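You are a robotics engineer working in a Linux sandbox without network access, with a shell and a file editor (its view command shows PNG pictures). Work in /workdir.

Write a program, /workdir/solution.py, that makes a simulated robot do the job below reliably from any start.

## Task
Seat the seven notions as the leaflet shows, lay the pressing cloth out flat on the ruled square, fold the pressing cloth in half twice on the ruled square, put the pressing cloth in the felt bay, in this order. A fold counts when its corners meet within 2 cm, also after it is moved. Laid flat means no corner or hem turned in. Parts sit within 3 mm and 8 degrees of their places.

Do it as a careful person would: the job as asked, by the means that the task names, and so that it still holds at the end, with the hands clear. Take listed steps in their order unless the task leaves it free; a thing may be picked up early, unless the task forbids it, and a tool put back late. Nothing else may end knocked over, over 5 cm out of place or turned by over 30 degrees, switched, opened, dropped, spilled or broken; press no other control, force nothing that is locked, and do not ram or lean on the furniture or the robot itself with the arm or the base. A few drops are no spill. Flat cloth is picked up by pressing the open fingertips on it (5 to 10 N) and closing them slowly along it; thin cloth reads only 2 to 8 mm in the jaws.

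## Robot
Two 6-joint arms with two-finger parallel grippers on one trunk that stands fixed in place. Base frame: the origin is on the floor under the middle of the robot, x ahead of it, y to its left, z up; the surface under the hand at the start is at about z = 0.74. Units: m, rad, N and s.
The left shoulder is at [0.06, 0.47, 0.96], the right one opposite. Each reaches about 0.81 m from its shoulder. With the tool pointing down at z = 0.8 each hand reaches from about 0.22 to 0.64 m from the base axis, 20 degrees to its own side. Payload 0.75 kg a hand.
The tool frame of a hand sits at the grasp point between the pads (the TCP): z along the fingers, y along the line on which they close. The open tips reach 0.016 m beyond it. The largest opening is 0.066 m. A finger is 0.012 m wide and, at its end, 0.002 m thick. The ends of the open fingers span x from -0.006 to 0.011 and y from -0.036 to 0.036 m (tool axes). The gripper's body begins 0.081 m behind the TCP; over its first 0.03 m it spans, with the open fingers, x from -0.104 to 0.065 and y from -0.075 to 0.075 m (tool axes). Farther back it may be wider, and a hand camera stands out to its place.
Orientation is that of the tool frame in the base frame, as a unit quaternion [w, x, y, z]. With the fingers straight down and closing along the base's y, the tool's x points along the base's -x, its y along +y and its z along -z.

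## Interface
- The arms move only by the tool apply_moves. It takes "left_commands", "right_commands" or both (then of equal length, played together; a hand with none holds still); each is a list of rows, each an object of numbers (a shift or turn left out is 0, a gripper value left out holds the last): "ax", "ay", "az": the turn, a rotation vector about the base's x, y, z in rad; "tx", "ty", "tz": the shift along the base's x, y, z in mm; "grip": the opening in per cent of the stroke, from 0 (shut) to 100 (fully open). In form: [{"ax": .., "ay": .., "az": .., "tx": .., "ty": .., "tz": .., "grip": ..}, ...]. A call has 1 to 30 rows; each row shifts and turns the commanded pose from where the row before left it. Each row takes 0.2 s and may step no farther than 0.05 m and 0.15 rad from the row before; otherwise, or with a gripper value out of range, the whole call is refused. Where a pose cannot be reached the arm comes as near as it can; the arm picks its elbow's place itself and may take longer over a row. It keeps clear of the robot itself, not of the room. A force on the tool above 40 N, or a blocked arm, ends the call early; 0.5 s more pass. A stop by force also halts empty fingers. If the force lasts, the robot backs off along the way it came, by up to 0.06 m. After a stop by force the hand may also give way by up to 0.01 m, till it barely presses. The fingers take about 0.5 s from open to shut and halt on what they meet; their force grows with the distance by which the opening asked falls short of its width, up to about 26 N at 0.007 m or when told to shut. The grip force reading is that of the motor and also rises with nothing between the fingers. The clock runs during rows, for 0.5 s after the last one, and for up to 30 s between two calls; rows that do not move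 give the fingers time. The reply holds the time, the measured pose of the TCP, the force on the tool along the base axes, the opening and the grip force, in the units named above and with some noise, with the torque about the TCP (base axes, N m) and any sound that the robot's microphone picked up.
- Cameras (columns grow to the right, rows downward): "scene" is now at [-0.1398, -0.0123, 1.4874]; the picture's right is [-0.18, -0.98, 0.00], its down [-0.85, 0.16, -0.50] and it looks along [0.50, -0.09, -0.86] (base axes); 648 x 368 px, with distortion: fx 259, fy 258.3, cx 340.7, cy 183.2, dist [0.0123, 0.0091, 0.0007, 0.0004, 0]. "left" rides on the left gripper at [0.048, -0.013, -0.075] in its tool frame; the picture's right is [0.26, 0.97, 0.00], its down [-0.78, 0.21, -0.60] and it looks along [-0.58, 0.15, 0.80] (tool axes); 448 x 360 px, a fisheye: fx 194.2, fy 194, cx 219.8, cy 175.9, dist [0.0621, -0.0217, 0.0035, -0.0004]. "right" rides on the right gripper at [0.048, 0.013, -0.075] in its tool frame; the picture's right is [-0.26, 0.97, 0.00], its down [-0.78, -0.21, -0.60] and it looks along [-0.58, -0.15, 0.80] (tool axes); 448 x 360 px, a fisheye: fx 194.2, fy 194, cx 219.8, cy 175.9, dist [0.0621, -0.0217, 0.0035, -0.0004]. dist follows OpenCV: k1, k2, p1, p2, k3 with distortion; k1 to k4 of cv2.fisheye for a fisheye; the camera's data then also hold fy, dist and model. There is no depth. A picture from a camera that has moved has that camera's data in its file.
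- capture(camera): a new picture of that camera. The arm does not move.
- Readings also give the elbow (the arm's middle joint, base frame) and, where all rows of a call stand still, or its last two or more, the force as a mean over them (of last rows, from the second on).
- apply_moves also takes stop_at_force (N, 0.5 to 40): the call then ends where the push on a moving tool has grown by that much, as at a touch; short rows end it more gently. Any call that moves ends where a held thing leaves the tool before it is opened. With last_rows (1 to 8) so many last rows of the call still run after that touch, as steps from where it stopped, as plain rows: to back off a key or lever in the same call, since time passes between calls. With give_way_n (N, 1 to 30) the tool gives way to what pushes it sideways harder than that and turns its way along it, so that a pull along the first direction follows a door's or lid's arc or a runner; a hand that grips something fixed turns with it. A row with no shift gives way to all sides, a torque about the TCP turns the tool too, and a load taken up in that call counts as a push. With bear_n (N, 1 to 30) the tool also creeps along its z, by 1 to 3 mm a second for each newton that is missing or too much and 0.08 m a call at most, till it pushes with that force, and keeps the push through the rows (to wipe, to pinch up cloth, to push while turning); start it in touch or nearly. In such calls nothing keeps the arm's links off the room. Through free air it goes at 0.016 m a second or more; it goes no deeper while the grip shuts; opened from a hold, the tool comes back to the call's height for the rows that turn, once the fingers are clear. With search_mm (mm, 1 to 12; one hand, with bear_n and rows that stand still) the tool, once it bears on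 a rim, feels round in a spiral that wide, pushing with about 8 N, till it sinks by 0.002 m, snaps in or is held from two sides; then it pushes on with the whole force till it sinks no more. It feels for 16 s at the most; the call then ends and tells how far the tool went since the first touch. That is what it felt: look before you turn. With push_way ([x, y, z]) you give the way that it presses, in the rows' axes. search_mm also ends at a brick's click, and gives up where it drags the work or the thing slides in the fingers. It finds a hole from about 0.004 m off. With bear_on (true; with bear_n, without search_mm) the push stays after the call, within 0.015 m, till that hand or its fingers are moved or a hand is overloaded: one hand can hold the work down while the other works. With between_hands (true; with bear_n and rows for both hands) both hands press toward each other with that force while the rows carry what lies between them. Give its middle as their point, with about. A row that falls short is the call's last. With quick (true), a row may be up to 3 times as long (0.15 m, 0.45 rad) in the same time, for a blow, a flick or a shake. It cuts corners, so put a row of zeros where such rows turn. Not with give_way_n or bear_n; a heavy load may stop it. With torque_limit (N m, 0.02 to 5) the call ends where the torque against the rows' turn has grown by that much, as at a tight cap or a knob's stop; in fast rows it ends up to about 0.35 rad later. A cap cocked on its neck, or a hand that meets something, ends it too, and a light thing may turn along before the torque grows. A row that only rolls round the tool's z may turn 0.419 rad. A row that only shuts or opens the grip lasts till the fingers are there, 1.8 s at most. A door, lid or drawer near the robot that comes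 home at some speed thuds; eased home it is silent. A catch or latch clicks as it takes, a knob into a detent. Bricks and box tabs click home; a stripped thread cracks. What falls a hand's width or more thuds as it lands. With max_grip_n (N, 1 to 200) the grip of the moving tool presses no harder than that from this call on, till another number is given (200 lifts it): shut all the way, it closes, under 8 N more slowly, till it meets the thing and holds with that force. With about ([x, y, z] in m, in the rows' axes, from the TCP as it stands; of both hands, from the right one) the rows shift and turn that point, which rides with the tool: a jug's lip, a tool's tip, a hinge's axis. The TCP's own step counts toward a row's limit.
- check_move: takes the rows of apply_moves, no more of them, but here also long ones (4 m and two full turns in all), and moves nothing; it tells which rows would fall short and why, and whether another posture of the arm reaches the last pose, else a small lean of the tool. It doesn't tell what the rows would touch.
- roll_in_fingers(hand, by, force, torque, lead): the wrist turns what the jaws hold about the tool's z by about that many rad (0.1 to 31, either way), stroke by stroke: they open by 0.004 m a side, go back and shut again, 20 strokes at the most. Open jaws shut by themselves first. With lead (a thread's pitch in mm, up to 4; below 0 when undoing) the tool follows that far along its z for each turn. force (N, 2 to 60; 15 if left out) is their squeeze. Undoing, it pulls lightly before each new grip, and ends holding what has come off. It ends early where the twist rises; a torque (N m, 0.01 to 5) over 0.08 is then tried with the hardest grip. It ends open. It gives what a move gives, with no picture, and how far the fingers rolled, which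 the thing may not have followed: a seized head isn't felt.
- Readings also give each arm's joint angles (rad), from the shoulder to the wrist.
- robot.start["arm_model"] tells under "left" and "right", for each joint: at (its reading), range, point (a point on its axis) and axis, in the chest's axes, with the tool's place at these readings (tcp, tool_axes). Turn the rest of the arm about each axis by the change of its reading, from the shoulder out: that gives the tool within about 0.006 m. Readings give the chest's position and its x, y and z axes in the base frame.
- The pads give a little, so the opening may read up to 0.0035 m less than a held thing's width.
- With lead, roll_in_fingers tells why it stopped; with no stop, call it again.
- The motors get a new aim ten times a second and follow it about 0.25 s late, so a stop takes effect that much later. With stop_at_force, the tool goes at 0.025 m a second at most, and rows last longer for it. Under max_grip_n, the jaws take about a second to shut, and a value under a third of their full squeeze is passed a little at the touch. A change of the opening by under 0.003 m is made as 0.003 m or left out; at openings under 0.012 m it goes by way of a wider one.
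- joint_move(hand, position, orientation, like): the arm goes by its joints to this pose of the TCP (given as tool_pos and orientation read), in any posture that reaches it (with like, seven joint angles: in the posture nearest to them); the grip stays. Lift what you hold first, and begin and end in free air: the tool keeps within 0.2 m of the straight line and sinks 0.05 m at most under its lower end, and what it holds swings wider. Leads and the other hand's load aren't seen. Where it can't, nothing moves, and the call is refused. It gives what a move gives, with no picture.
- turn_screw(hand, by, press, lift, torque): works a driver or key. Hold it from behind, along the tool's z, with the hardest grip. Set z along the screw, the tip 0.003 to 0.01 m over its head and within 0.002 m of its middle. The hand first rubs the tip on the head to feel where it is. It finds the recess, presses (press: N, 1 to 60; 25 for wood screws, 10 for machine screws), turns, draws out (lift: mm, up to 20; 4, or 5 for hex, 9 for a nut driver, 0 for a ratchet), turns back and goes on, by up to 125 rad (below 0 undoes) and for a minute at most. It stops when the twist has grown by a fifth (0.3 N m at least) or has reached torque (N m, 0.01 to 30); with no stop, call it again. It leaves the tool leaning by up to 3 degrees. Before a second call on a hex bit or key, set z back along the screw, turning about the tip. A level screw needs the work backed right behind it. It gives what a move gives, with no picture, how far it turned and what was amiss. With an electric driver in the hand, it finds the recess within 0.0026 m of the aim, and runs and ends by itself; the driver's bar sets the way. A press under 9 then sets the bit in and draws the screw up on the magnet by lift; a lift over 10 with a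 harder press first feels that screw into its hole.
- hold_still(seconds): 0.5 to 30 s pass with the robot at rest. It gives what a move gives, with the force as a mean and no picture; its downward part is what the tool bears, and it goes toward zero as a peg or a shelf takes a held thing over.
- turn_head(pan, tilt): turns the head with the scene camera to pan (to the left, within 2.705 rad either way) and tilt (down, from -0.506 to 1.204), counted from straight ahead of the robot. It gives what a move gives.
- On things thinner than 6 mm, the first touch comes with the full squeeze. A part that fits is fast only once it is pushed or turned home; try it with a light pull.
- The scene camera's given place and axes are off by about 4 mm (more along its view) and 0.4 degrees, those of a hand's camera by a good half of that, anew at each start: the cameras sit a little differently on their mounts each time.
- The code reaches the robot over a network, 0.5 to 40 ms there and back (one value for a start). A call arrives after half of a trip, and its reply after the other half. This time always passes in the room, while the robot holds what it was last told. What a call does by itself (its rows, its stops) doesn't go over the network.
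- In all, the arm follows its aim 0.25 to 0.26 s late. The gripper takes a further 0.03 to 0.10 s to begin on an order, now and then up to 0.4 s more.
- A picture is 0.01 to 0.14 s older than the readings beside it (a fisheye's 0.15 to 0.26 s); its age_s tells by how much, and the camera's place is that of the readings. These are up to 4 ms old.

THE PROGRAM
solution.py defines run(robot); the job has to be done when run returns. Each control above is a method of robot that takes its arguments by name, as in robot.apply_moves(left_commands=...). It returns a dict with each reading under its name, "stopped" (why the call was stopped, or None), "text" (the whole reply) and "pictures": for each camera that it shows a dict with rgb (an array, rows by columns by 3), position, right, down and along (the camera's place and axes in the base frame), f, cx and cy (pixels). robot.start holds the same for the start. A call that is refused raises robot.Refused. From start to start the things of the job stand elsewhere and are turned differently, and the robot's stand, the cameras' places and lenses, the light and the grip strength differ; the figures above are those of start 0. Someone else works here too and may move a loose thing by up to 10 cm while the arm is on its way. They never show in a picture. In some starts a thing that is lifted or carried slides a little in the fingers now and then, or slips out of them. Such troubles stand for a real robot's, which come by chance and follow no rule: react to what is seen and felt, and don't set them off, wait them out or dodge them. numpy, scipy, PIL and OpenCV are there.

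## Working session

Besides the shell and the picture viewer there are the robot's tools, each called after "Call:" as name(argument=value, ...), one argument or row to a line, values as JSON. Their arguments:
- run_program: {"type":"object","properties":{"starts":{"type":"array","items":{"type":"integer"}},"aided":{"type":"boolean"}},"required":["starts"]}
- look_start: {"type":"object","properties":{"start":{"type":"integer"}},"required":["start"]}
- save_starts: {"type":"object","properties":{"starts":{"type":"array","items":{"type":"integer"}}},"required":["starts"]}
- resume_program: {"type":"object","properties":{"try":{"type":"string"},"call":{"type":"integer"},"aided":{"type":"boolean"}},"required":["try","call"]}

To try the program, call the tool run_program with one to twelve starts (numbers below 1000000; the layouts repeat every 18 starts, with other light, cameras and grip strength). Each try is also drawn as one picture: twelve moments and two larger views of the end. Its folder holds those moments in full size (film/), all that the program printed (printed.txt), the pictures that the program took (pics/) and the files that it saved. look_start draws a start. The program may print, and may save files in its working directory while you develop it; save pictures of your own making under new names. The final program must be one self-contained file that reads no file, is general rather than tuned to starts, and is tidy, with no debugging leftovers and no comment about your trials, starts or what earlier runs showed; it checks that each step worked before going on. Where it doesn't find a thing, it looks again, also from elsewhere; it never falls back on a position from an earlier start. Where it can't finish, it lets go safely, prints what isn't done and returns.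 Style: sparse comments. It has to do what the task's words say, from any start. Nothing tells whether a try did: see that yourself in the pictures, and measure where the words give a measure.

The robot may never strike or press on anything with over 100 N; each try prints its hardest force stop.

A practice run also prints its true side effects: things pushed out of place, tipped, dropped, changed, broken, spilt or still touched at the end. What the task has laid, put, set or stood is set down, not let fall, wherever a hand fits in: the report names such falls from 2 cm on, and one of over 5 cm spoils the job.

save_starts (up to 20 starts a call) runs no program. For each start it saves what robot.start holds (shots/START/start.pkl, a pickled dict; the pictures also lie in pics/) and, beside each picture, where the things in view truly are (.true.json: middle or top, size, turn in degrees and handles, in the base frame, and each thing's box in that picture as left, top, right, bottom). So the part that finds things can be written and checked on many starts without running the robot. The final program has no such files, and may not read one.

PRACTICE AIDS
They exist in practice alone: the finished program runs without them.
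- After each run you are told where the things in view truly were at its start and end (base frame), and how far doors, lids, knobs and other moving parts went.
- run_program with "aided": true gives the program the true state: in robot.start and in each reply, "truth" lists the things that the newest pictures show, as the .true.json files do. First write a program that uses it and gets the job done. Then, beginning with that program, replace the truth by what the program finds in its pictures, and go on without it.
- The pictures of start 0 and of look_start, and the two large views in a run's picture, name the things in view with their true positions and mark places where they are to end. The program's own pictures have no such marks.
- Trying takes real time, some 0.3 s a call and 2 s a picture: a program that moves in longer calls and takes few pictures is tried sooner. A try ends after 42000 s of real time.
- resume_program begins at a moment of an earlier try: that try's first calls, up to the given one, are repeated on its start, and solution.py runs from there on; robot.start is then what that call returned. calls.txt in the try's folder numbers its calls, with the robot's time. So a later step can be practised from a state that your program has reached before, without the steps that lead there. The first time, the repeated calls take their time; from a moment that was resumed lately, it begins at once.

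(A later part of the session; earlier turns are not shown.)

```bash
cd /workdir; cat src/f_notion_sight.py; ls runs/227_start1003/pics/*.png | wc -l; ls runs/227_start1006/pics/*.png | wc -l;  tail -1 runs/227_start1003/calls.txt; tail -1 runs/227_start1006/calls.txt; cat > cv4.py <<'E'
from cv import *
r=sys.argv[1]; a,b=map(int,sys.argv[2].split('-')); ims=[]
for n,f in pics(r):
    if a<=n<=b and 'scene' not in f:
        im=loadpic(f)['rgb']; ims.append(label(big(im[eval(sys.argv[3])],float(sys.argv[4])),f"{n} {f[-6]}"))
show('a',montage(ims,int(sys.argv[5]),1.0))
E
python3 cv4.py 227_start1003 0-2000 'np.s_[20:300,60:400]' 0.36 13
```

```text
def darkness(r, g, b):
    return -np.log(r + g + b + 30) / 0.9


def glint(r, g, b):
    return np.log(np.minimum(g, b) + 10) / 0.35


def yellow(r, g, b):
    return (np.minimum(1.15 * r, g) - b - 0.5 * np.maximum(r - g, 0)) / (g + 10) / 0.2


def teal(r, g, b):
    return (np.minimum(g, b) - r) / (g + 10) / 0.5


def rose(r, g, b):
    return np.maximum(r + np.minimum(b, 2 * r - b) - 2 * g - 3 * np.maximum(g - b, 0), 0) / (r + g + 20) / 0.15


class Notion:
    """A round thing made of parts from the top down; its cue marks one ring of radii against another at some height."""

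    def __init__(self, name, parts, cue, strict, rings, seat, entry, grip, thread=None):
        self.name, self.parts, self.cue, self.strict, self.thread = name, parts, cue, strict, thread
        self.level, self.rings = rings[0] / 1e3, np.array(rings[1:]) / 1e3
        self.seat, self.entry = np.r_[TRAY_MARKS[seat][0], 0], entry / 1e3
        self.tips, self.waist = np.array(grip) / 1e3
        self.ringed = TRAY_MARKS[seat][1].radius > parts[-1].radius and not thread
        self.radius, self.height = max(part.radius for part in parts), max(part.height for part in parts)
        self.points = np.concatenate([part.points[::4] for part in parts])
        self.pose = self.hold = self.tab = None
        self.seated, self.missed_at = False, []

    def solid(self):
        return Solid(self.pose, [-self.radius] * 2 + [0], [self.radius] * 2 + [self.height], self.radius)

    def outline(self, view, pose):
        curves, covers = [], []
        for part in self.parts[::1 if pose.local(view.pose.p)[2] > self.height / 2 else -1]:
            points, along = part.outline(pose, view.pose.p, 0.002)
            uv = view.project(points).astype(np.float32)
            free = np.array([all(cv2.pointPolygonTest(cover, tuple(map(float, p)), True) < -2 for cover in covers) for p in uv])
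            curves.append((points[free], along[free], np.full(free.sum(), part.dark)))
            covers.append(uv)
        return joined(curves)

    def fit(self, view, clear, pose, spread, spans, above=-1.0):
        """Fits its outline; share is the part of it that lies on edges, among the part that is shown and not burnt out."""
        curve = self.outline(view, pose)
        points, along, dark = (part[pose.local(curve[0])[:, 2] > above] for part in curve)
        middle = pose * flat_pose(0, 0, 0, self.height / 2)
        fit = fit_outline(view, (points, along), middle, edges(view, clear, dark), spread, spans, 0.06)
        uv = view.project(fit.change(points))
        shown = sample(clear, uv) > 0.5
        near = np.abs(fit.miss) < 0.5 + 0.0004 * view.focal[0] / length(middle.p - view.pose.p)
        burnt = (sample(view.rgb, uv) > 0.96 * view.rgb.max((0, 1)))[:, :2].all(-1) & ~near
        fit.pose, fit.shown = fit.change * pose, shown.mean()
        fit.share = near.sum() / max((shown & ~burnt).sum(), 0.7 * shown.sum(), 1)
        return fit

    def response(self, view, plan):
        """How much each place of the plan looks like its foot, and whether that can be told."""
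        uv = view.project(plan.points + UP * self.level)
        cue = sample(self.cue(*np.moveaxis(blur(view.rgb, 0.6), -1, 0)).astype(np.float32), uv)
        half = int(self.rings.max() / plan.cell) + 1
        radius = length(np.moveaxis(np.indices((2 * half + 1,) * 2) - half, 0, -1)) * plan.cell
        inner, outer = (((radius >= a) & (radius <= b)).astype(np.float32) for a, b in self.rings)
        seen = (cv2.filter2D(sample(view.clear, uv), -1, outer / outer.sum()) > 0.99) & (length(plan.points - view.pose.p) < 0.35)
        rough = np.sqrt(np.maximum(cv2.filter2D(cue * cue, -1, outer / outer.sum()) - cv2.filter2D(cue, -1, outer / outer.sum()) ** 2, 0))
        return np.tanh(cv2.filter2D(cue, -1, inner / inner.sum() - outer / outer.sum()) - self.strict * rough) * seen, seen

    def in_sight(self, view):
        return length(view.pose.p - self.pose.p) < 0.3 and sample(view.clear, view.project(self.pose(self.points))).min() > 0.5


class Pincushion(Notion):
    def fit(self, view, clear, pose, spread, spans, above=-1.0):
        """Its outline hardly shows a tilt, but its ring of pins does."""
        fit = super().fit(view, clear, pose, [*spread[:3], 0, 0, 0], spans, 0.0145)
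        if max(spread[3:]) > 0.01:
            redness = np.clip((view.rgb[..., 0] + 5) / (view.rgb[..., 1] + 10), 0, 1)
            pins = blur(cv2.morphologyEx(redness, cv2.MORPH_TOPHAT, disc(5)), 1.0)
            middle, ring = flat_pose(0, 0, 0, 0.022), circle([0, 0, 0.038], 0.0095, 60)[0]
            tilts = lattice(*(np.radians(np.arange(-30, 31, 2)) if free > 0.01 else [0] for free in spread[3:]))
            fit.pose = max((fit.pose * middle * Pose(np.zeros(3), turn(tilt)) * middle.inverse() for tilt in tilts),
                           key=lambda tilted: sample(pins, view.project(tilted(ring))).mean())
        return fit


def thread_colour(views, foot):
    """The colour of the thread on a reel at this place, from the view that shows most of its side."""
    best = (0.42, None)
    for view in views:
        way = view.pose.p - foot
        slant = length(way[:2]) / way[2]
        if best[0] < slant < 1.3 and length(way) < 0.4:
            uv = view.project(foot + 0.0148 * heading(bearing(way) + np.linspace(-0.6, 0.6, 5)) + UP * (0.021 - 0.002 / slant))
            r, g, b = np.median(sample(view.rgb, uv), 0)
            if sample(view.clear, uv).min() > 0.5 and g < 90:
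                best = (slant, "red" if r > 2.2 * g else "blue" if b > 1.12 * g + 1 else "black")
    return best[1]


def tab_bearing(view, pose):
    """Which way the tape measure's white tab points; None if it doesn't stand out."""
    angles = np.radians(np.arange(0, 360, 2.0))
    white = glint(*np.moveaxis(view.rgb, -1, 0)).astype(np.float32)
    near, far = (np.mean([sample(white, view.project(pose(r * heading(angles) + UP * 0.016))) for r in radii], 0)
                 for radii in ((0.0232, 0.024, 0.0248), (0.028, 0.03)))
    tab, beside, beyond = (ndimage.uniform_filter1d(ring, size, mode="wrap") for ring, size in ((near, 9), (near, 27), (far, 9)))
    rating = ndimage.gaussian_filter1d(np.minimum(1.5 * (tab - beside), tab - beyond + 0.3), 1.5, mode="wrap")
    return bearing(pose.R @ heading(angles[np.argmax(rating)])) if rating.max() > 0.3 else None


def the_notions():
    """In the leaflet's order."""
    reel = [Turned((3.5, 38.7), dark=True), Turned((16.2, 36.9), (16.2, 39.5), (15.2, 40)),
            Turned((14.8, 4), (14.8, 37), dark=True), Turned((15.2, 0), (16.2, 0.5), (16.2, 3))]
    thimble = [Turned((5.9, 23)), Turned((10.2, 0), (10.2, 2.5), (8.4, 19))]
    tape = [Turned((7.2, 22)), Turned((21.9, 0), (22.5, 3), (22.5, 18.5), (20, 22))]
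    cushion = [Turned((17.5, 15), (19.1, 22), (17.5, 30), (12, 35), (5, 38)), Turned((18, 0), (18, 14), dark=True)]
    pen = [Turned((8, 45), (8, 47), (7.4, 54), (3.1, 64)), Turned((7.5, 0), (7.5, 44))]
    return [Notion(colour + " reel", reel, darkness, 2.0, (40, (0, 2.5), (6, 12)), seat, 28, (13, 30), colour)
            for seat, colour in enumerate(("blue", "red", "black"))] + [
        Notion("thimble", thimble, glint, 0.0, (22, (0, 4), (7.5, 10)), 3, 14, (10, 14)),
        Notion("tape measure", tape, yellow, 0.5, (20, (17, 22), (25, 32)), 4, 8, (12, 16)),
        Pincushion("pincushion", cushion, teal, 0.5, (27, (0, 16), (22, 28)), 5, 8, (13, 22)),
        Notion("chalk pen", pen, rose, 0.0, (51, (2, 7), (11, 15)), 6, 22, (30, 41))]


def sightings(notion, views, plan, count=5):
    """Upright poses at which these views show such a thing, each after its rating, the best first."""
    responses, seen = map(np.array, zip(*(notion.response(view, plan) for view in views)))
    responses = np.sort(np.where(seen, ndimage.maximum_filter(responses, (1, 3, 3)), -9), 0)[::-1][:3]
    weights = (responses > -9) * np.array([0.6, 0.3, 0.1])[:len(responses), None, None]
    mean = blur((responses * weights).sum(0) / (weights.sum(0) + 0.1), 1)
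    peaks = np.argwhere((mean == ndimage.maximum_filter(mean, int(0.02 / plan.cell))) & (mean > 0.2))
    found = []
    for index in sorted(map(tuple, peaks), key=lambda index: -mean[index])[:count]:
        fits = [notion.fit(view, view.clear, Pose(plan.points[index], np.eye(3)), [0.003, 0.003, 0.001, 0, 0, 0], [4, 2, 2])
                for view in views if length(plan.points[index] - view.pose.p) < 0.35]
        fits = sorted((fit for fit in fits if fit.shown > 0.7), key=lambda fit: -fit.share)[:3]
        share = np.mean([fit.share for fit in fits]) if fits else 0
        if share > 0.48 and mean[index] * share ** 2 > 0.12:
            found.append((mean[index] * share ** 2, Pose(np.median([fit.pose.p for fit in fits], 0), np.eye(3))))
    return sorted(found, key=lambda item: -item[0])
102
84
491 751.8 s apply_moves
403 680.2 s apply_moves
```

View /workdir/view/a.png

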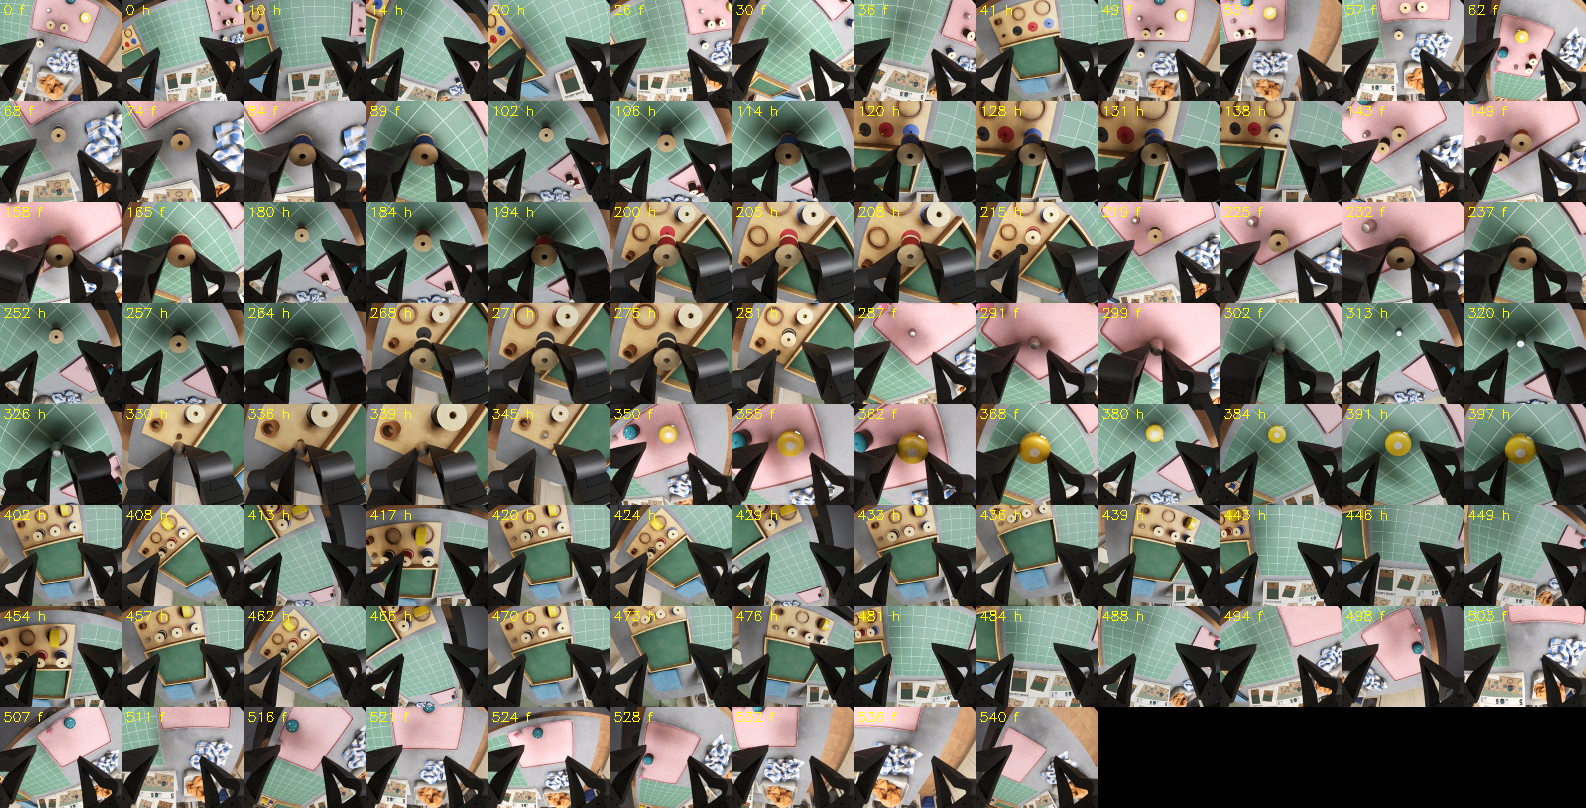

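```bash
cd /workdir; cat > cv5.py <<'E'
from cv import *
ims=[]
for r,a,b in (('227_start1003',390,425),('227_start1006',335,420)):
  for n,f in pics(r):
    if a<=n<=b and 'scene' not in f:
        im=loadpic(f)['rgb']; ims.append(label(big(im[0:290,60:400],0.66),f"{r[-1]} {n} {f[-6]}"))
show('a',montage(ims,7,1.0))
E
python3 cv5.py; cat runs/227_start1003/printed.txt; sed -n 355,366p runs/227_start1003/calls.txt
```

```text
Not done: seating the notions, folding the cloth and stowing it (the tape measure could not be seated).
355 507.4 s apply_moves
356 508.5 s apply_moves
357 511.4 s apply_moves
358 512.4 s hold_still
359 512.4 s capture
360 513.2 s apply_moves
361 515.6 s apply_moves
362 516.4 s apply_moves
363 517.4 s hold_still
364 517.4 s capture
365 522.4 s apply_moves
366 523.1 s apply_moves
```

View /workdir/view/a.png

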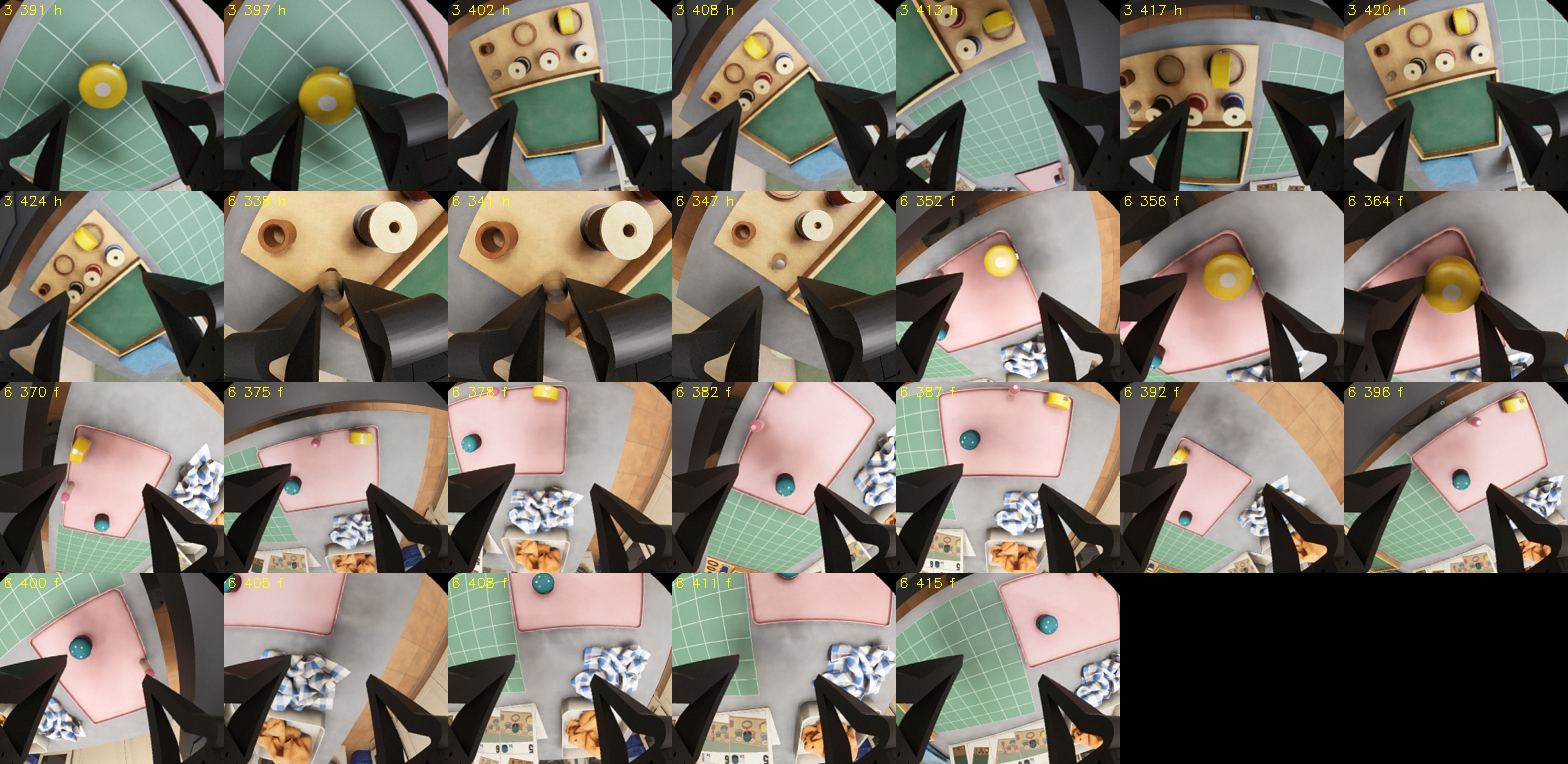

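```bash
cd /workdir; for f in $(grep -l "tape measure" runs/*/log.txt runs/*/printed.txt 2>/dev/null); do echo $f; done | sed 's/_start.*//' | uniq -c | tr '\n' ' '; echo; f=$(grep -l "tape measure" runs/*/log.txt | tail -1); echo $f; head -40 $f | cut -c1-160; for f in $(grep -l "tape measure" runs/*/log.txt); do n=$(grep -n "pen" $f | tail -1 | cut -d: -f1); head -${n:-999} $f | grep -B1 -A1 "held thing left\|thud" | cut -c1-130 | sed "s|^|$(echo $f | cut -d/ -f2) |"; done | tail -70
```

```text
     10 runs/085       7 runs/086      10 runs/087       1 runs/194       2 runs/006       1 runs/079       1 runs/081       4 runs/084       2 runs/227 
runs/194_start62/log.txt
416 put_down None [65.8, 66.1]
Not done: seating the notions, folding the cloth and stowing it (the tape measure could not be seated).
085_start1 289 seat_notion thimble True [-0.1  2.1 -0.5] tilt 0 yaw 141.0
085_start1    [call 301 stop] stopped in row 4 (left hand): the held thing left the tool; the commanded pose is now the measured one []
085_start1    off [-0.6 -1.  50.4] 0.8 [ 1.4 -0.1 28.1] 0.91
085_start12 311 spot tape measure True [-3.7 -0.3  0.5] 0
085_start12    [call 315 stop] stopped in row 4 (left hand): the held thing left the tool; the commanded pose is now the measured one []
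085_start12    off [-0.4 -1.8 47.8] 1.0 [-0.  -0.3 28.8] 0.84
085_start12 358 seat_notion tape measure False [ 0.6  0.4 15. ] tilt 2 yaw -88.0
085_start12    [call 390 stop] stopped in row 4 (right hand): the held thing left the tool; the commanded pose is now the measured one []
085_start12    off [-0.9 -1.5 44.6] 0.3 [ 3.2 -0.3 29.2] 0.81
085_start13 354 seat_notion thimble True [-4.7  2.6 -0.5] tilt 0 yaw 82.0
085_start13    [call 367 stop] stopped in row 4 (left hand): the held thing left the tool; the commanded pose is now the measured one []
085_start13    off [ 2.  -1.1 47.8] 0.9 [-0.6 -0.2 26.5] 0.88
085_start2 306 seat_notion thimble True [ 1.   0.9 -0.5] tilt 0 yaw 107.0
085_start2    [call 319 stop] stopped in row 4 (left hand): the held thing left the tool; the commanded pose is now the measured one []
085_start2    off [-1.4 -1.3 47.7] 0.7 [ 1.  -0.  23.9] 0.89
085_start9 235 seat_notion black reel True [ 0.8 -2.4  0. ] tilt 0 yaw 46.0
085_start9    [call 277 stop] stopped in row 4 (right hand): the held thing left the tool; the commanded pose is now the measured one []
085_start9    off [-0.4  0.2 51.4] 1.4 [-1.1 -0.2 27.7] 0.83
086_start1 310 seat_notion thimble True [ 0.3  2.2 -0.5] tilt 0 yaw 104.0
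086_start1    [call 322 stop] stopped in row 4 (left hand): the held thing left the tool; the commanded pose is now the measured one []
086_start1    off [-2.1 -2.4 46.4] 0.6 [-0.3 -0.3 25.2] 0.95
086_start14 369 spot tape measure True [ 2.9  1.7 -2.9] 0
086_start14    [call 372 stop] stopped in row 4 (left hand): the held thing left the tool; the commanded pose is now the measured one []
086_start14 401 spot tape measure False [-1.  59.2  0. ] 0
086_start16 311 seat_notion thimble True [-2.4  0.9 -0.5] tilt 0 yaw 127.0
086_start16    [call 323 stop] stopped in row 4 (left hand): the held thing left the tool; the commanded pose is now the measured one []
086_start16    off [ 0.8  1.  49.5] 0.7 [-1.2 -0.7 26.8] 0.78
086_start17 305 spot tape measure True [-2.2 -2.5 -0.4] 0
086_start17    [call 308 stop] stopped in row 4 (left hand): the held thing left the tool; the commanded pose is now the measured one []
086_start17    off [-2.3 -1.9 47. ] 0.5 [ 0.2 -0.6 24.7] 0.85
086_start2 294 seat_notion thimble True [ 0.8  0.8 -0.5] tilt 0 yaw 97.0
086_start2    [call 305 stop] stopped in row 4 (left hand): the held thing left the tool; the commanded pose is now the measured one []
086_start2    off [-1.1 -1.5 47.5] 0.4 [ 0.5  0.3 25.3] 0.95
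087_start18 303 seat_notion thimble True [ 0.2 -0.2 -0.5] tilt 0 yaw 53.0
087_start18    [call 344 stop] stopped in row 4 (right hand): the held thing left the tool; the commanded pose is now the measured one []
087_start18    off [-0.3 -1.5 54.5] 0.3 [ 1.1 -0.2 29. ] 0.82
087_start20 312 seat_notion thimble True [ 0.4  1.4 -0.5] tilt 0 yaw 87.0
087_start20    [call 357 stop] stopped in row 4 (right hand): the held thing left the tool; the commanded pose is now the measured one []
087_start20    off [-1.  -2.1 56. ] 0.9 [ 1.9  0.1 26.9] 0.93
087_start21 320 seat_notion thimble True [-0.4  0.9 -0.5] tilt 0 yaw 168.0
087_start21    [call 334 stop] stopped in row 4 (left hand): the held thing left the tool; the commanded pose is now the measured one []
087_start21    off [-0.7 -1.6 56.6] 0.4 [-0.1  0.  25.5] 0.9
```

```bash
cd /workdir; python3 cv.py 227_start1001:520-2000 12 130
```

```text
(no output)
```

View /workdir/view/a.png

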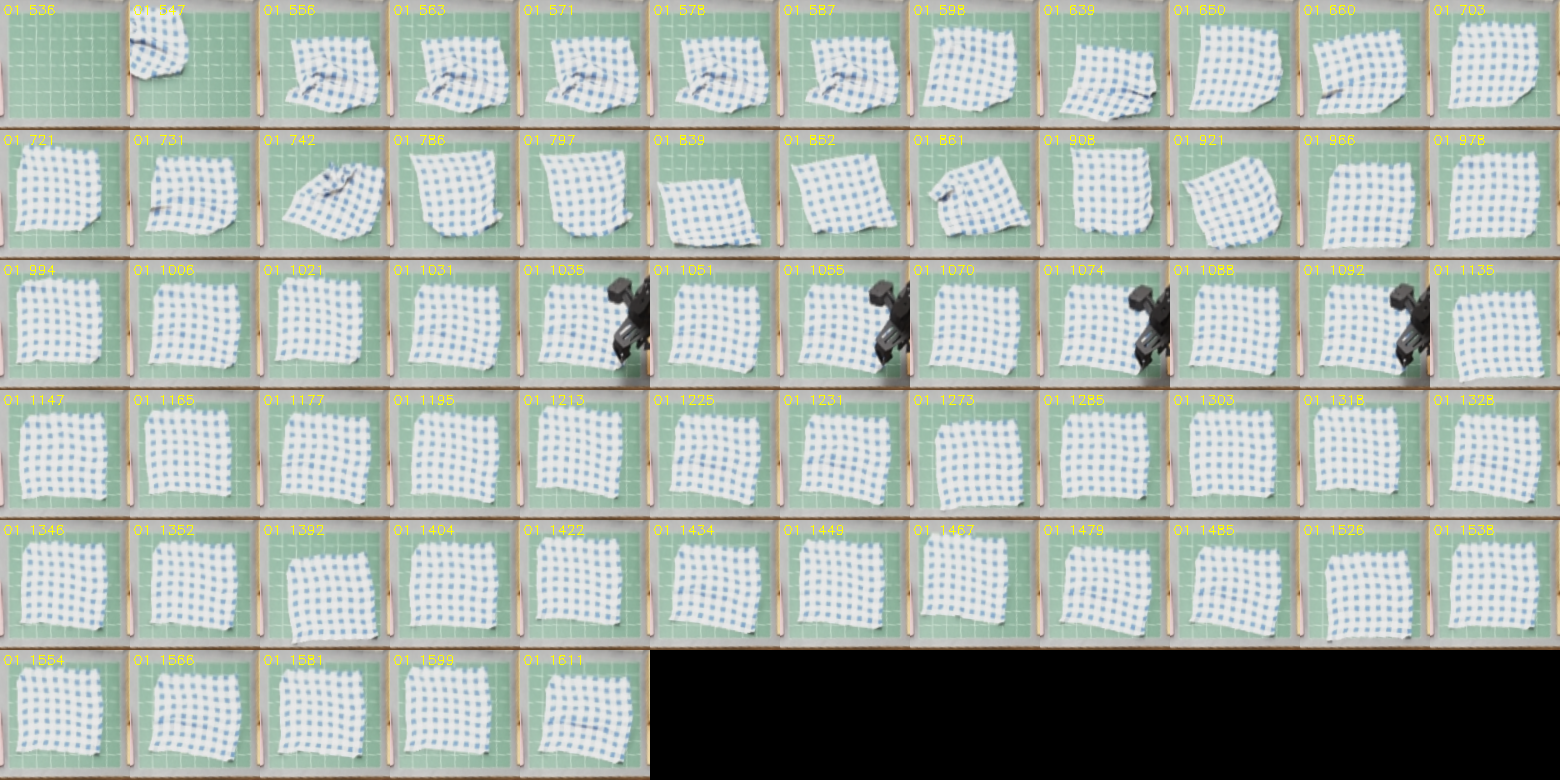

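```bash
cd /workdir; cat runs/194_start62/log.txt | cut -c1-200 | head; grep -A26 "seat_notion thimble" runs/085_start12/log.txt | cut -c1-140; for f in runs/*/log.txt; do if grep -q "seated" $f; then n=$(grep -n "seated" $f | head -1 | cut -d: -f1); echo "$f $(head -$n $f | grep 'stop\]\|heard\|sound' | cut -c1-75 | sed 's/stopped in //; s/  *\[call//' | tr '\n' ';')"; fi; done | cut -c6-260 | tail -50; python3 cv4.py 194_start62 250-400 'np.s_[0:300,60:400]' 0.45 10
```

```text
416 put_down None [65.8, 66.1]
Not done: seating the notions, folding the cloth and stowing it (the tape measure could not be seated).
300 seat_notion thimble True [-0.   2.7 -0.5] tilt 0 yaw 145.0
311 spot tape measure True [-3.7 -0.3  0.5] 0
   [call 315 stop] stopped in row 4 (left hand): the held thing left the tool; the commanded pose is now the measured one []
   off [-0.4 -1.8 47.8] 1.0 [-0.  -0.3 28.8] 0.84
358 seat_notion tape measure False [ 0.6  0.4 15. ] tilt 2 yaw -88.0
   [call 390 stop] stopped in row 4 (right hand): the held thing left the tool; the commanded pose is now the measured one []
   off [-0.9 -1.5 44.6] 0.3 [ 3.2 -0.3 29.2] 0.81
   off [-1.5 -0.3 17.2] 0.3 [ 3.6 -0.3 27.6] 0.88
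409 hold r True 0.042 [ 3.  -0.1 28. ] 0.81 [ 0.1 -0.1  0.3] 5
   in  [-0.8  0.   2.7] 1.5 [ 3.  -0.1 28. ] 0.81 [ 1.5 -0.3  7.4]
   down [-0.2  0.5  1.5] [ 2.4 -0.3  7.8]
   home [ 0.1 -0.4 -1.3] 0.4 0.9 True
415 seat_notion tape measure True [-0.7  0.3  0. ] tilt 0 yaw -90.0
   off [ 1.4  0.9 48.5] 0.5 [-0.8 -0.  27.8] 0.84
   off [-0.1  0.1 13. ] 1.1 [-1.2 -0.1 28.3] 0.75
   in  [ 1.3 -0.8  1.3] 2.8 [-3.2 -0.5 29.2] 0.82 [1.7 0.1 4.4]
   down [ 1.3 -0.8  1.3] [1.7 0.1 4.4]
   home [ 0.6 -0.5 -1.7] 0.0 0.93 True
479 seat_notion pincushion True [0.1 0.3 0. ] tilt 0 yaw -42.0
   off [ 0.   1.  50.5] 1.1 [ 3.1 -0.2 46.3] 0.85
   off [-1.8  0.4 28.6] 2.0 [ 3.2 -0.8 46.8] 0.91
   in  [ 0.9 -0.4 16.5] 2.2 [ 1.7 -0.3 45.9] 0.8 [ 1.1 -2.7  4. ]
   down [0.9 0.  2.4] [ 0.6 -2.3  3. ]
   home [ 0.8  0.1 -1.9] 0.4 0.89 True
542 seat_notion chalk pen True [0.7 2.  0. ] tilt 0 yaw 12.0
== call 544 t 732.4 seated
207_start159/log.txt 
207_start160/log.txt  309 stop] row 4 (left hand): the held thing left the to;
207_start161/log.txt 
209_start148/log.txt 
209_start149/log.txt 
209_start152/log.txt 
209_start153/log.txt 
209_start154/log.txt 
209_start155/log.txt 
209_start156/log.txt 
209_start157/log.txt 
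209_start158/log.txt 
209_start159/log.txt 
209_start160/log.txt 
209_start161/log.txt 
215_start148/log.txt 
215_start149/log.txt 
215_start152/log.txt 
215_start153/log.txt 
215_start154/log.txt 
215_start155/log.txt 
215_start156/log.txt 
215_start157/log.txt 
215_start158/log.txt 
215_start159/log.txt 
215_start160/log.txt 
215_start161/log.txt 
217_start162/log.txt 
217_start163/log.txt 
217_start164/log.txt 
217_start165/log.txt 
217_start166/log.txt 
217_start167/log.txt 
217_start168/log.txt 
217_start169/log.txt 
217_start170/log.txt 
217_start171/log.txt 
217_start176/log.txt 
217_start177/log.txt 
224_start180/log.txt 
224_start181/log.txt 
224_start183/log.txt 
224_start184/log.txt 
224_start185/log.txt 
224_start186/log.txt 
224_start187/log.txt 
224_start188/log.txt 
224_start189/log.txt 
224_start190/log.txt 
224_start191/log.txt 
```

View /workdir/view/a.png

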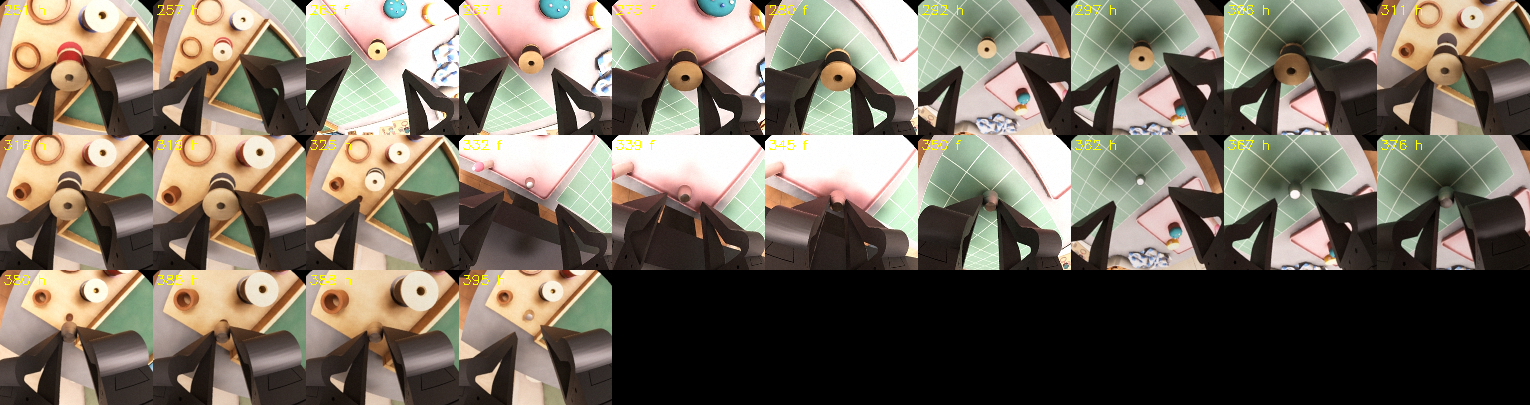

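```bash
cd /workdir; python3 cv4.py 227_start1001 975-1350 'np.s_[40:240,110:350]' 0.8 8; cp view/a.png view/b.png; python3 cv.py 227_start1000:1280-1720,227_start1002:860-1200,227_start1007:820-1100,227_start1009:870-1700,227_start1011:860-1320 14 112; cat src/d_cloth_sight.py
```

```text
CLOTH = 0.3
CHECK = CLOTH / 8
BAND = 0.0165
UNMATCHED = 1.1


def tints(rgb):
    """How green and how blue each pixel is, whatever its brightness."""
    r, g, b = np.moveaxis(rgb, -1, 0)
    level = (r + g + b) / 3 + 10
    return (g - (r + b) / 2) / level, (b - r) / level


def soft_step(x, width):
    return 0.5 + 0.5 * np.tanh(x / width)


def stripes(u, width):
    """1 on the gingham's blue bands; u runs from a hem that begins with a white one."""
    return soft_step(BAND / 2 - np.abs(wrap(u + BAND / 2, CHECK)), width)


def gingham(u, v, blue, width):
    a, b = (stripes(z - BAND * k, width) for z, k in zip((u, v), blue))
    return a * b + 0.2 * (a + b)


def find_checks(view, mat):
    """Where the cloth's blue checks lie, on the ruled square or off it."""
    plan = Plan(mat.p[0] + np.array([-0.25, 0.3]), mat.p[1] + np.array([-0.56, 0.7]), 0.003, TABLE + 0.008)
    rgb = plan.draw(view, blur(view.rgb, 0.6))
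    blue, level = tints(rgb)[1].astype(np.float32), rgb.mean(-1)
    blue = np.where(level > 0.4 * np.median(level), np.maximum(blue, 0), 0).astype(np.float32)
    checks = (cv2.morphologyEx(blue, cv2.MORPH_TOPHAT, disc(6)) > 0.17) & (blue > 0.22)
    checks &= cv2.dilate(level, disc(5)) > 1.1 * np.median(level)
    count, parts = cv2.connectedComponents(cv2.dilate(checks.astype(np.uint8), disc(6)))
    spots = cv2.connectedComponents(checks.astype(np.uint8))[1]
    votes = [0] + [len(np.unique(spots[checks & (parts == i)])) for i in range(1, count)]
    return plan.points[checks & (parts == np.argmax(votes))] if max(votes) >= 6 else None


def pink_tray_edge(view, mat):
    """How far left of the middle of the ruled square the notions tray begins."""
    plan = Plan(mat.p[0] + np.array([-0.17, 0.02]), mat.p[1] + np.array([0.12, 0.27]), 0.002, TABLE + 0.01)
    green, blue = tints(plan.draw(view, blur(view.rgb, 0.8)))
    pink = cv2.morphologyEx((green / 2 + 0.75 * blue < -0.06).astype(np.uint8), cv2.MORPH_OPEN, disc(4)) > 0
    return min(mat.local(plan.points[pink])[:, 1], default=0.27) - 0.003


class Corner:
    """Where two hems meet; blue tells for each whether it begins with a blue band."""

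    def __init__(self, p, hems, blue=(0, 0), misfit=0.0):
        self.p, self.hems, self.blue, self.misfit = p, hems, blue, misfit
        self.inward = unit(unit(hems).sum(0))
        self.tip, self.missing = p, 0.0

    @property
    def short(self):
        return (self.tip - self.p) @ self.inward

    @property
    def inset(self):
        return self.hems @ (self.p - self.tip)

    @property
    def folds_diagonally(self):
        return sum(self.blue) != 1

    def next_to(self, other):
        return max(self.misfit, other.misfit) < UNMATCHED and (sum(self.blue) + sum(other.blue)) % 2 == 1


class ClothMap:
    """The cloth on a green mat of this size, seen from above; free is the span of y that the trays leave uncovered."""

    def __init__(self, view, mat, cell=0.0015, height=0.001, free=(-1, 1), size=MAT):
        self.view, self.mat = view, mat
        self.plan = plan = Plan(mat.p[0] + np.array([-0.24, 0.24]), mat.p[1] + np.array([-0.25, 0.25]), cell, TABLE + height)
        rgb = plan.draw(view, blur(view.rgb, 0.5))
        green, blue = tints(rgb)
        level = rgb.mean(-1)
        local = mat.local(plan.points)
        self.on_mat = (np.abs(local[..., :2]) < size / 2 - 0.003).all(-1) & (free[0] < local[..., 1]) & (local[..., 1] < free[1])
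        bare = self.on_mat & (green > 0.11) & (level > 50)
        bright, tint = (np.median(level[bare]), np.median(green[bare])) if bare.sum() > 100 else (150, 0.16)
        self.dazzled = bright > 205
        self.seen = cv2.erode((level > np.where(blue > 0.35, 0.22, 0.42) * bright).astype(np.uint8), disc(2)) > 0
        unruled = cv2.morphologyEx(np.where(self.seen, green, 0).astype(np.float32), cv2.MORPH_CLOSE, disc(2))
        self.cover = np.clip((0.75 - unruled / tint) / 0.55, 0, 1)
        self.blue = np.clip(blue * self.cover, -0.1, 1).astype(np.float32)
        checks = (self.blue > 0.25) & self.seen & (self.cover > 0.5)
        beyond = cv2.dilate(checks.astype(np.uint8), disc(int(0.02 / cell))) > 0
        mask = np.where(self.on_mat, self.cover > 0.5, beyond) & self.seen
        mask &= self.on_mat | (cv2.morphologyEx(mask.astype(np.uint8), cv2.MORPH_OPEN, disc(int(0.012 / cell))) > 0)
        count, parts = cv2.connectedComponents(cv2.morphologyEx(mask.astype(np.uint8), cv2.MORPH_OPEN, disc(2)))
        votes = np.bincount(parts[checks & self.on_mat], minlength=count) * (np.arange(count) > 0)
        self.mask = ndimage.binary_fill_holes((votes > 0.15 * votes.max())[parts])
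        self.area = self.mask.sum() * cell ** 2
        self.layers = np.dstack([self.cover, self.blue, self.seen, self.seen & self.on_mat]).astype(np.float32)
        rim = self.mask & ~ndimage.binary_erosion(self.mask)
        self.rim = plan.points[rim & ndimage.binary_erosion(self.seen & self.on_mat, iterations=2)]
        self.enclosed = len(self.rim) / max(rim.sum(), 1)

    def sheet(self):
        """The four corners of spread or folded cloth: near left, near right, far right, far left."""
        if self.area < 0.012:
            return None
        box = cv2.boxPoints(cv2.minAreaRect((1e3 * self.plan.points[self.mask][:, :2]).astype(np.float32))) / 1e3
        box = np.c_[box, np.full(4, self.plan.z)]
        box = box[np.argsort([(bearing(self.mat.R.T @ (p - box.mean(0))) - np.pi / 2) % (2 * np.pi) for p in box])]
        guesses = [Corner(p, unit([box[(i + 1) % 4] - p, box[i - 1] - p]), misfit=np.inf) for i, p in enumerate(box)]
        return [self.square_corner(guess) or self.measured(guess) or guess for guess in guesses]

    def dent(self, corners):
        """How far the outline strays inside the straight sides between these corners."""
        sides = np.float32([1e3 * corner.p[:2] for corner in corners])
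        return max(cv2.pointPolygonTest(sides, tuple(1e3 * p[:2]), True) for p in self.rim) / 1e3

    def square_corner(self, guess, start=0.035):
        """Where the hems near a guessed corner would meet, and the tip that the cloth has there."""
        p, hems = guess.p, unit(guess.hems)
        for band in (0.04, 0.02, 0.012):
            along = np.linalg.solve(hems[:, :2].T, (self.rim - p)[:, :2].T)
            lines = []
            for u, v in (along, along[::-1]):
                near = (u > start) & (u < start + 0.08) & (np.abs(v) < band) & (v < u - 0.01)
                if near.sum() < 8 or np.ptp(u[near]) < 0.02:
                    return None
                slope = np.cov(u[near], v[near])[0, 1] / (np.var(u[near]) + 0.007 ** 2)
                lines.append((slope, v[near].mean() - slope * u[near].mean()))
            (a, b), (c, d) = lines
            p = p + np.linalg.solve([[1, -c], [-a, 1]], [d, b]) @ hems
            hems = unit(np.array([[1, a], [c, 1]]) @ hems)
        return self.measured(Corner(p, hems)) if hems[0] @ hems[1] > -0.37 else None

    def measured(self, corner):
        """The corner with the outline's outermost point near it and the area that the cloth leaves bare there."""
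        near = self.rim[length(self.rim - corner.p) < 0.07]
        if len(near) < 6:
            return None
        depth = near @ corner.inward
        u, v = np.linalg.solve(corner.hems[:, :2].T, (self.plan.points[self.seen & ~self.mask] - corner.p)[:, :2].T)
        corner.tip = near[depth < depth.min() + 0.002].mean(0)
        corner.missing = ((u > 0) & (v > 0) & (u + v < 0.09)).sum() * self.plan.cell ** 2
        return corner

    def outermost(self, p, inward, within):
        near = self.plan.points[self.mask & self.on_mat & (length(self.plan.points - p) < within)]
        return near[near @ inward < (near @ inward).min() + 0.0015].mean(0) if len(near) > 50 else None

    def hem_near(self, p, inward, within=0.02):
        """The point of the outline that lies inward or outward of p."""
        u, v = ((self.rim - p) @ np.c_[np.cross(UP, inward), inward]).T
        near = (np.abs(u) < within) & (np.abs(v) < 0.03)
        return at_height(p + inward * np.median(v[near]), TABLE) if near.sum() > 10 else None

    def shift_since(self, earlier, p):
        """How far the cloth that lay round p on the earlier map has moved."""
        centre = self.plan.index(p)
        patch, field = (np.dstack([cv2.getRectSubPix(np.float32(layer * cloth.mask), (size, size), tuple(map(float, centre)))
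                                   for layer in (cloth.cover, cloth.blue)]) for cloth, size in ((earlier, 55), (self, 99)))
        best = cv2.minMaxLoc(cv2.matchTemplate(field, patch, cv2.TM_SQDIFF))[2]
        return self.plan.point(centre + best - 22) - self.plan.point(centre)

    def blue_side(self, way):
        """This direction or its opposite, whichever leads to the hem that begins with a blue band."""
        border = self.mask & ~ndimage.binary_erosion(self.mask, disc(int(0.012 / self.plan.cell)))
        u = (self.plan.points[border] - self.plan.points[self.mask].mean(0)) @ way
        return way * np.sign(self.blue[border][u > 0.11].mean() - self.blue[border][u < -0.11].mean())

    def band_edge(self, p, inward, blue_side):
        """The nearest point along the hem at which a blue band ends toward the blue side, as one does in its middle."""
        along = np.cross(UP, inward) * np.sign(np.cross(UP, inward) @ blue_side)
        u, v = lattice(np.arange(-CHECK, CHECK, 0.001), np.arange(0.002, 0.002 + CHECK, 0.002)).T
        _, blue, seen, _ = sample(self.layers, self.plan.index(p + np.outer(u, along) + np.outer(v, inward))).T
        waves = np.array([np.ones_like(u)] + [f(2 * np.pi * t / CHECK) for t in (u, v) for f in (np.cos, np.sin)])
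        _, a, b, _, _ = np.linalg.lstsq((waves * seen).T, blue * seen, rcond=None)[0]
        return p + along * wrap(np.arctan2(b, a) * CHECK / (2 * np.pi) + BAND / 2, CHECK) * (np.hypot(a, b) > 0.04)

    def corners(self, near=None, within=np.inf):
        """The outline's points, those first that look most like the cloth's own corners."""
        found = []
        reach = int(0.02 / self.plan.cell)
        for outline in cv2.findContours(self.mask.astype(np.uint8), cv2.RETR_EXTERNAL, cv2.CHAIN_APPROX_NONE)[0]:
            points = self.plan.point(outline[:, 0])
            a, b = (unit(unit(np.roll(points, k, 0) - points) + unit(np.roll(points, 2 * k, 0) - points)) for k in (reach, -reach))
            sharp = ndimage.gaussian_filter1d((a * b).sum(1), 2, mode="wrap")
            inside = sample(self.mask.astype(np.float32), self.plan.index(points + 0.008 * unit(a + b))) > 0.5
            for i in np.flatnonzero((sharp == ndimage.maximum_filter1d(sharp, reach, mode="wrap")) & (sharp > -0.75) & inside):
                if near is None or length(points[i] - near) < within:
                    found.append(self.match(points[i], unit(a[i] + b[i])))
                    found[-1].misfit += max(0.0, -0.3 - sharp[i])
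        return sorted(found, key=lambda c: c.misfit + (0 if near is None else length(c.p - near)))

    def match(self, p, inward):
        """Fits the gingham's corner patterns to the outline's point p and keeps the best."""
        u, v = np.meshgrid(*[np.arange(-0.009, 0.056, 0.003)] * 2)
        weight = np.exp(-(np.maximum(u, 0) ** 2 + np.maximum(v, 0) ** 2) / (2 * 0.035 ** 2))
        soft = np.clip(1.0 * length(p - self.view.pose.p) / self.view.focal[0], 0.002, 0.004)
        wedge = soft_step(u, soft) * soft_step(v, soft)
        inner = weight * soft_step(u - 0.002, 0.001) * soft_step(v - 0.002, 0.001)
        angles = bearing(inward) + np.array([np.pi / 4, -np.pi / 4])

        def frame(x):
            return p - 0.002 * inward + np.r_[x[:2] * 0.005, 0], heading(angles + 0.15 * x[2:4]) * (1 + 0.07 * x[4:, None])

        def misses(x, pattern):
            origin, hems = frame(x)
            cover, blue, seen, known = np.moveaxis(sample(self.layers, self.plan.index(
                origin + u[..., None] * hems[0] + v[..., None] * hems[1])), -1, 0)
            w = inner * seen + 1e-6
            blue, pattern = (z - np.average(z, weights=w) for z in (blue, pattern))
            blue, pattern = (z / np.sqrt((w * z * z).sum() + 1e-4) for z in (blue, pattern))
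            outline = np.where(known > 0.5, cover - wedge, 0.25) * np.sqrt(weight / weight.sum()) * 5
            return np.r_[outline.ravel(), (1.3 * np.sqrt(w) * (blue - pattern)).ravel(), 0.1 * x]

        best = Corner(*frame(np.zeros(6)), misfit=UNMATCHED)
        for blue in itertools.product((0, 1), repeat=2):
            pattern = gingham(u, v, blue, soft)
            x, cost = descend(lambda x: misses(x, pattern), np.zeros(6))
            if cost < best.misfit:
                best = Corner(*frame(x), blue, cost)
        return best

    def top_corner(self, guess):
        """The corner of the top layer, found by its checks, with the outer corner of all layers as its tip."""
        tip = self.outermost(guess.p, guess.inward, 0.06)
        if tip is None:
            return None
        near = self.plan.points[self.mask & self.on_mat & (length(self.plan.points - tip) < 0.033)] - tip
        outer = tip + np.percentile(near @ guess.hems.T, 0.5, axis=0) @ guess.hems
        patch, insets = lattice(*[np.arange(0, 0.045, 0.003)] * 2), lattice(*[np.arange(-0.0045, 0.028, 0.0015)] * 2) @ guess.hems
        pattern, best = gingham(*(patch + 0.0015).T, guess.blue, 0.002), None
        for angle in np.linspace(-0.28, 0.28, 9):
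            blue = sample(self.blue, self.plan.index(outer + insets[:, None] + patch @ guess.hems @ turn(UP * angle)))
            misfits = 1 - unit(blue - blue.mean(1, keepdims=True) + 1e-6) @ unit(pattern - pattern.mean())
            if best is None or misfits.min() < best.misfit:
                best = Corner(outer + insets[misfits.argmin()], guess.hems, guess.blue, misfits.min())
        best.tip = outer
        return best
```

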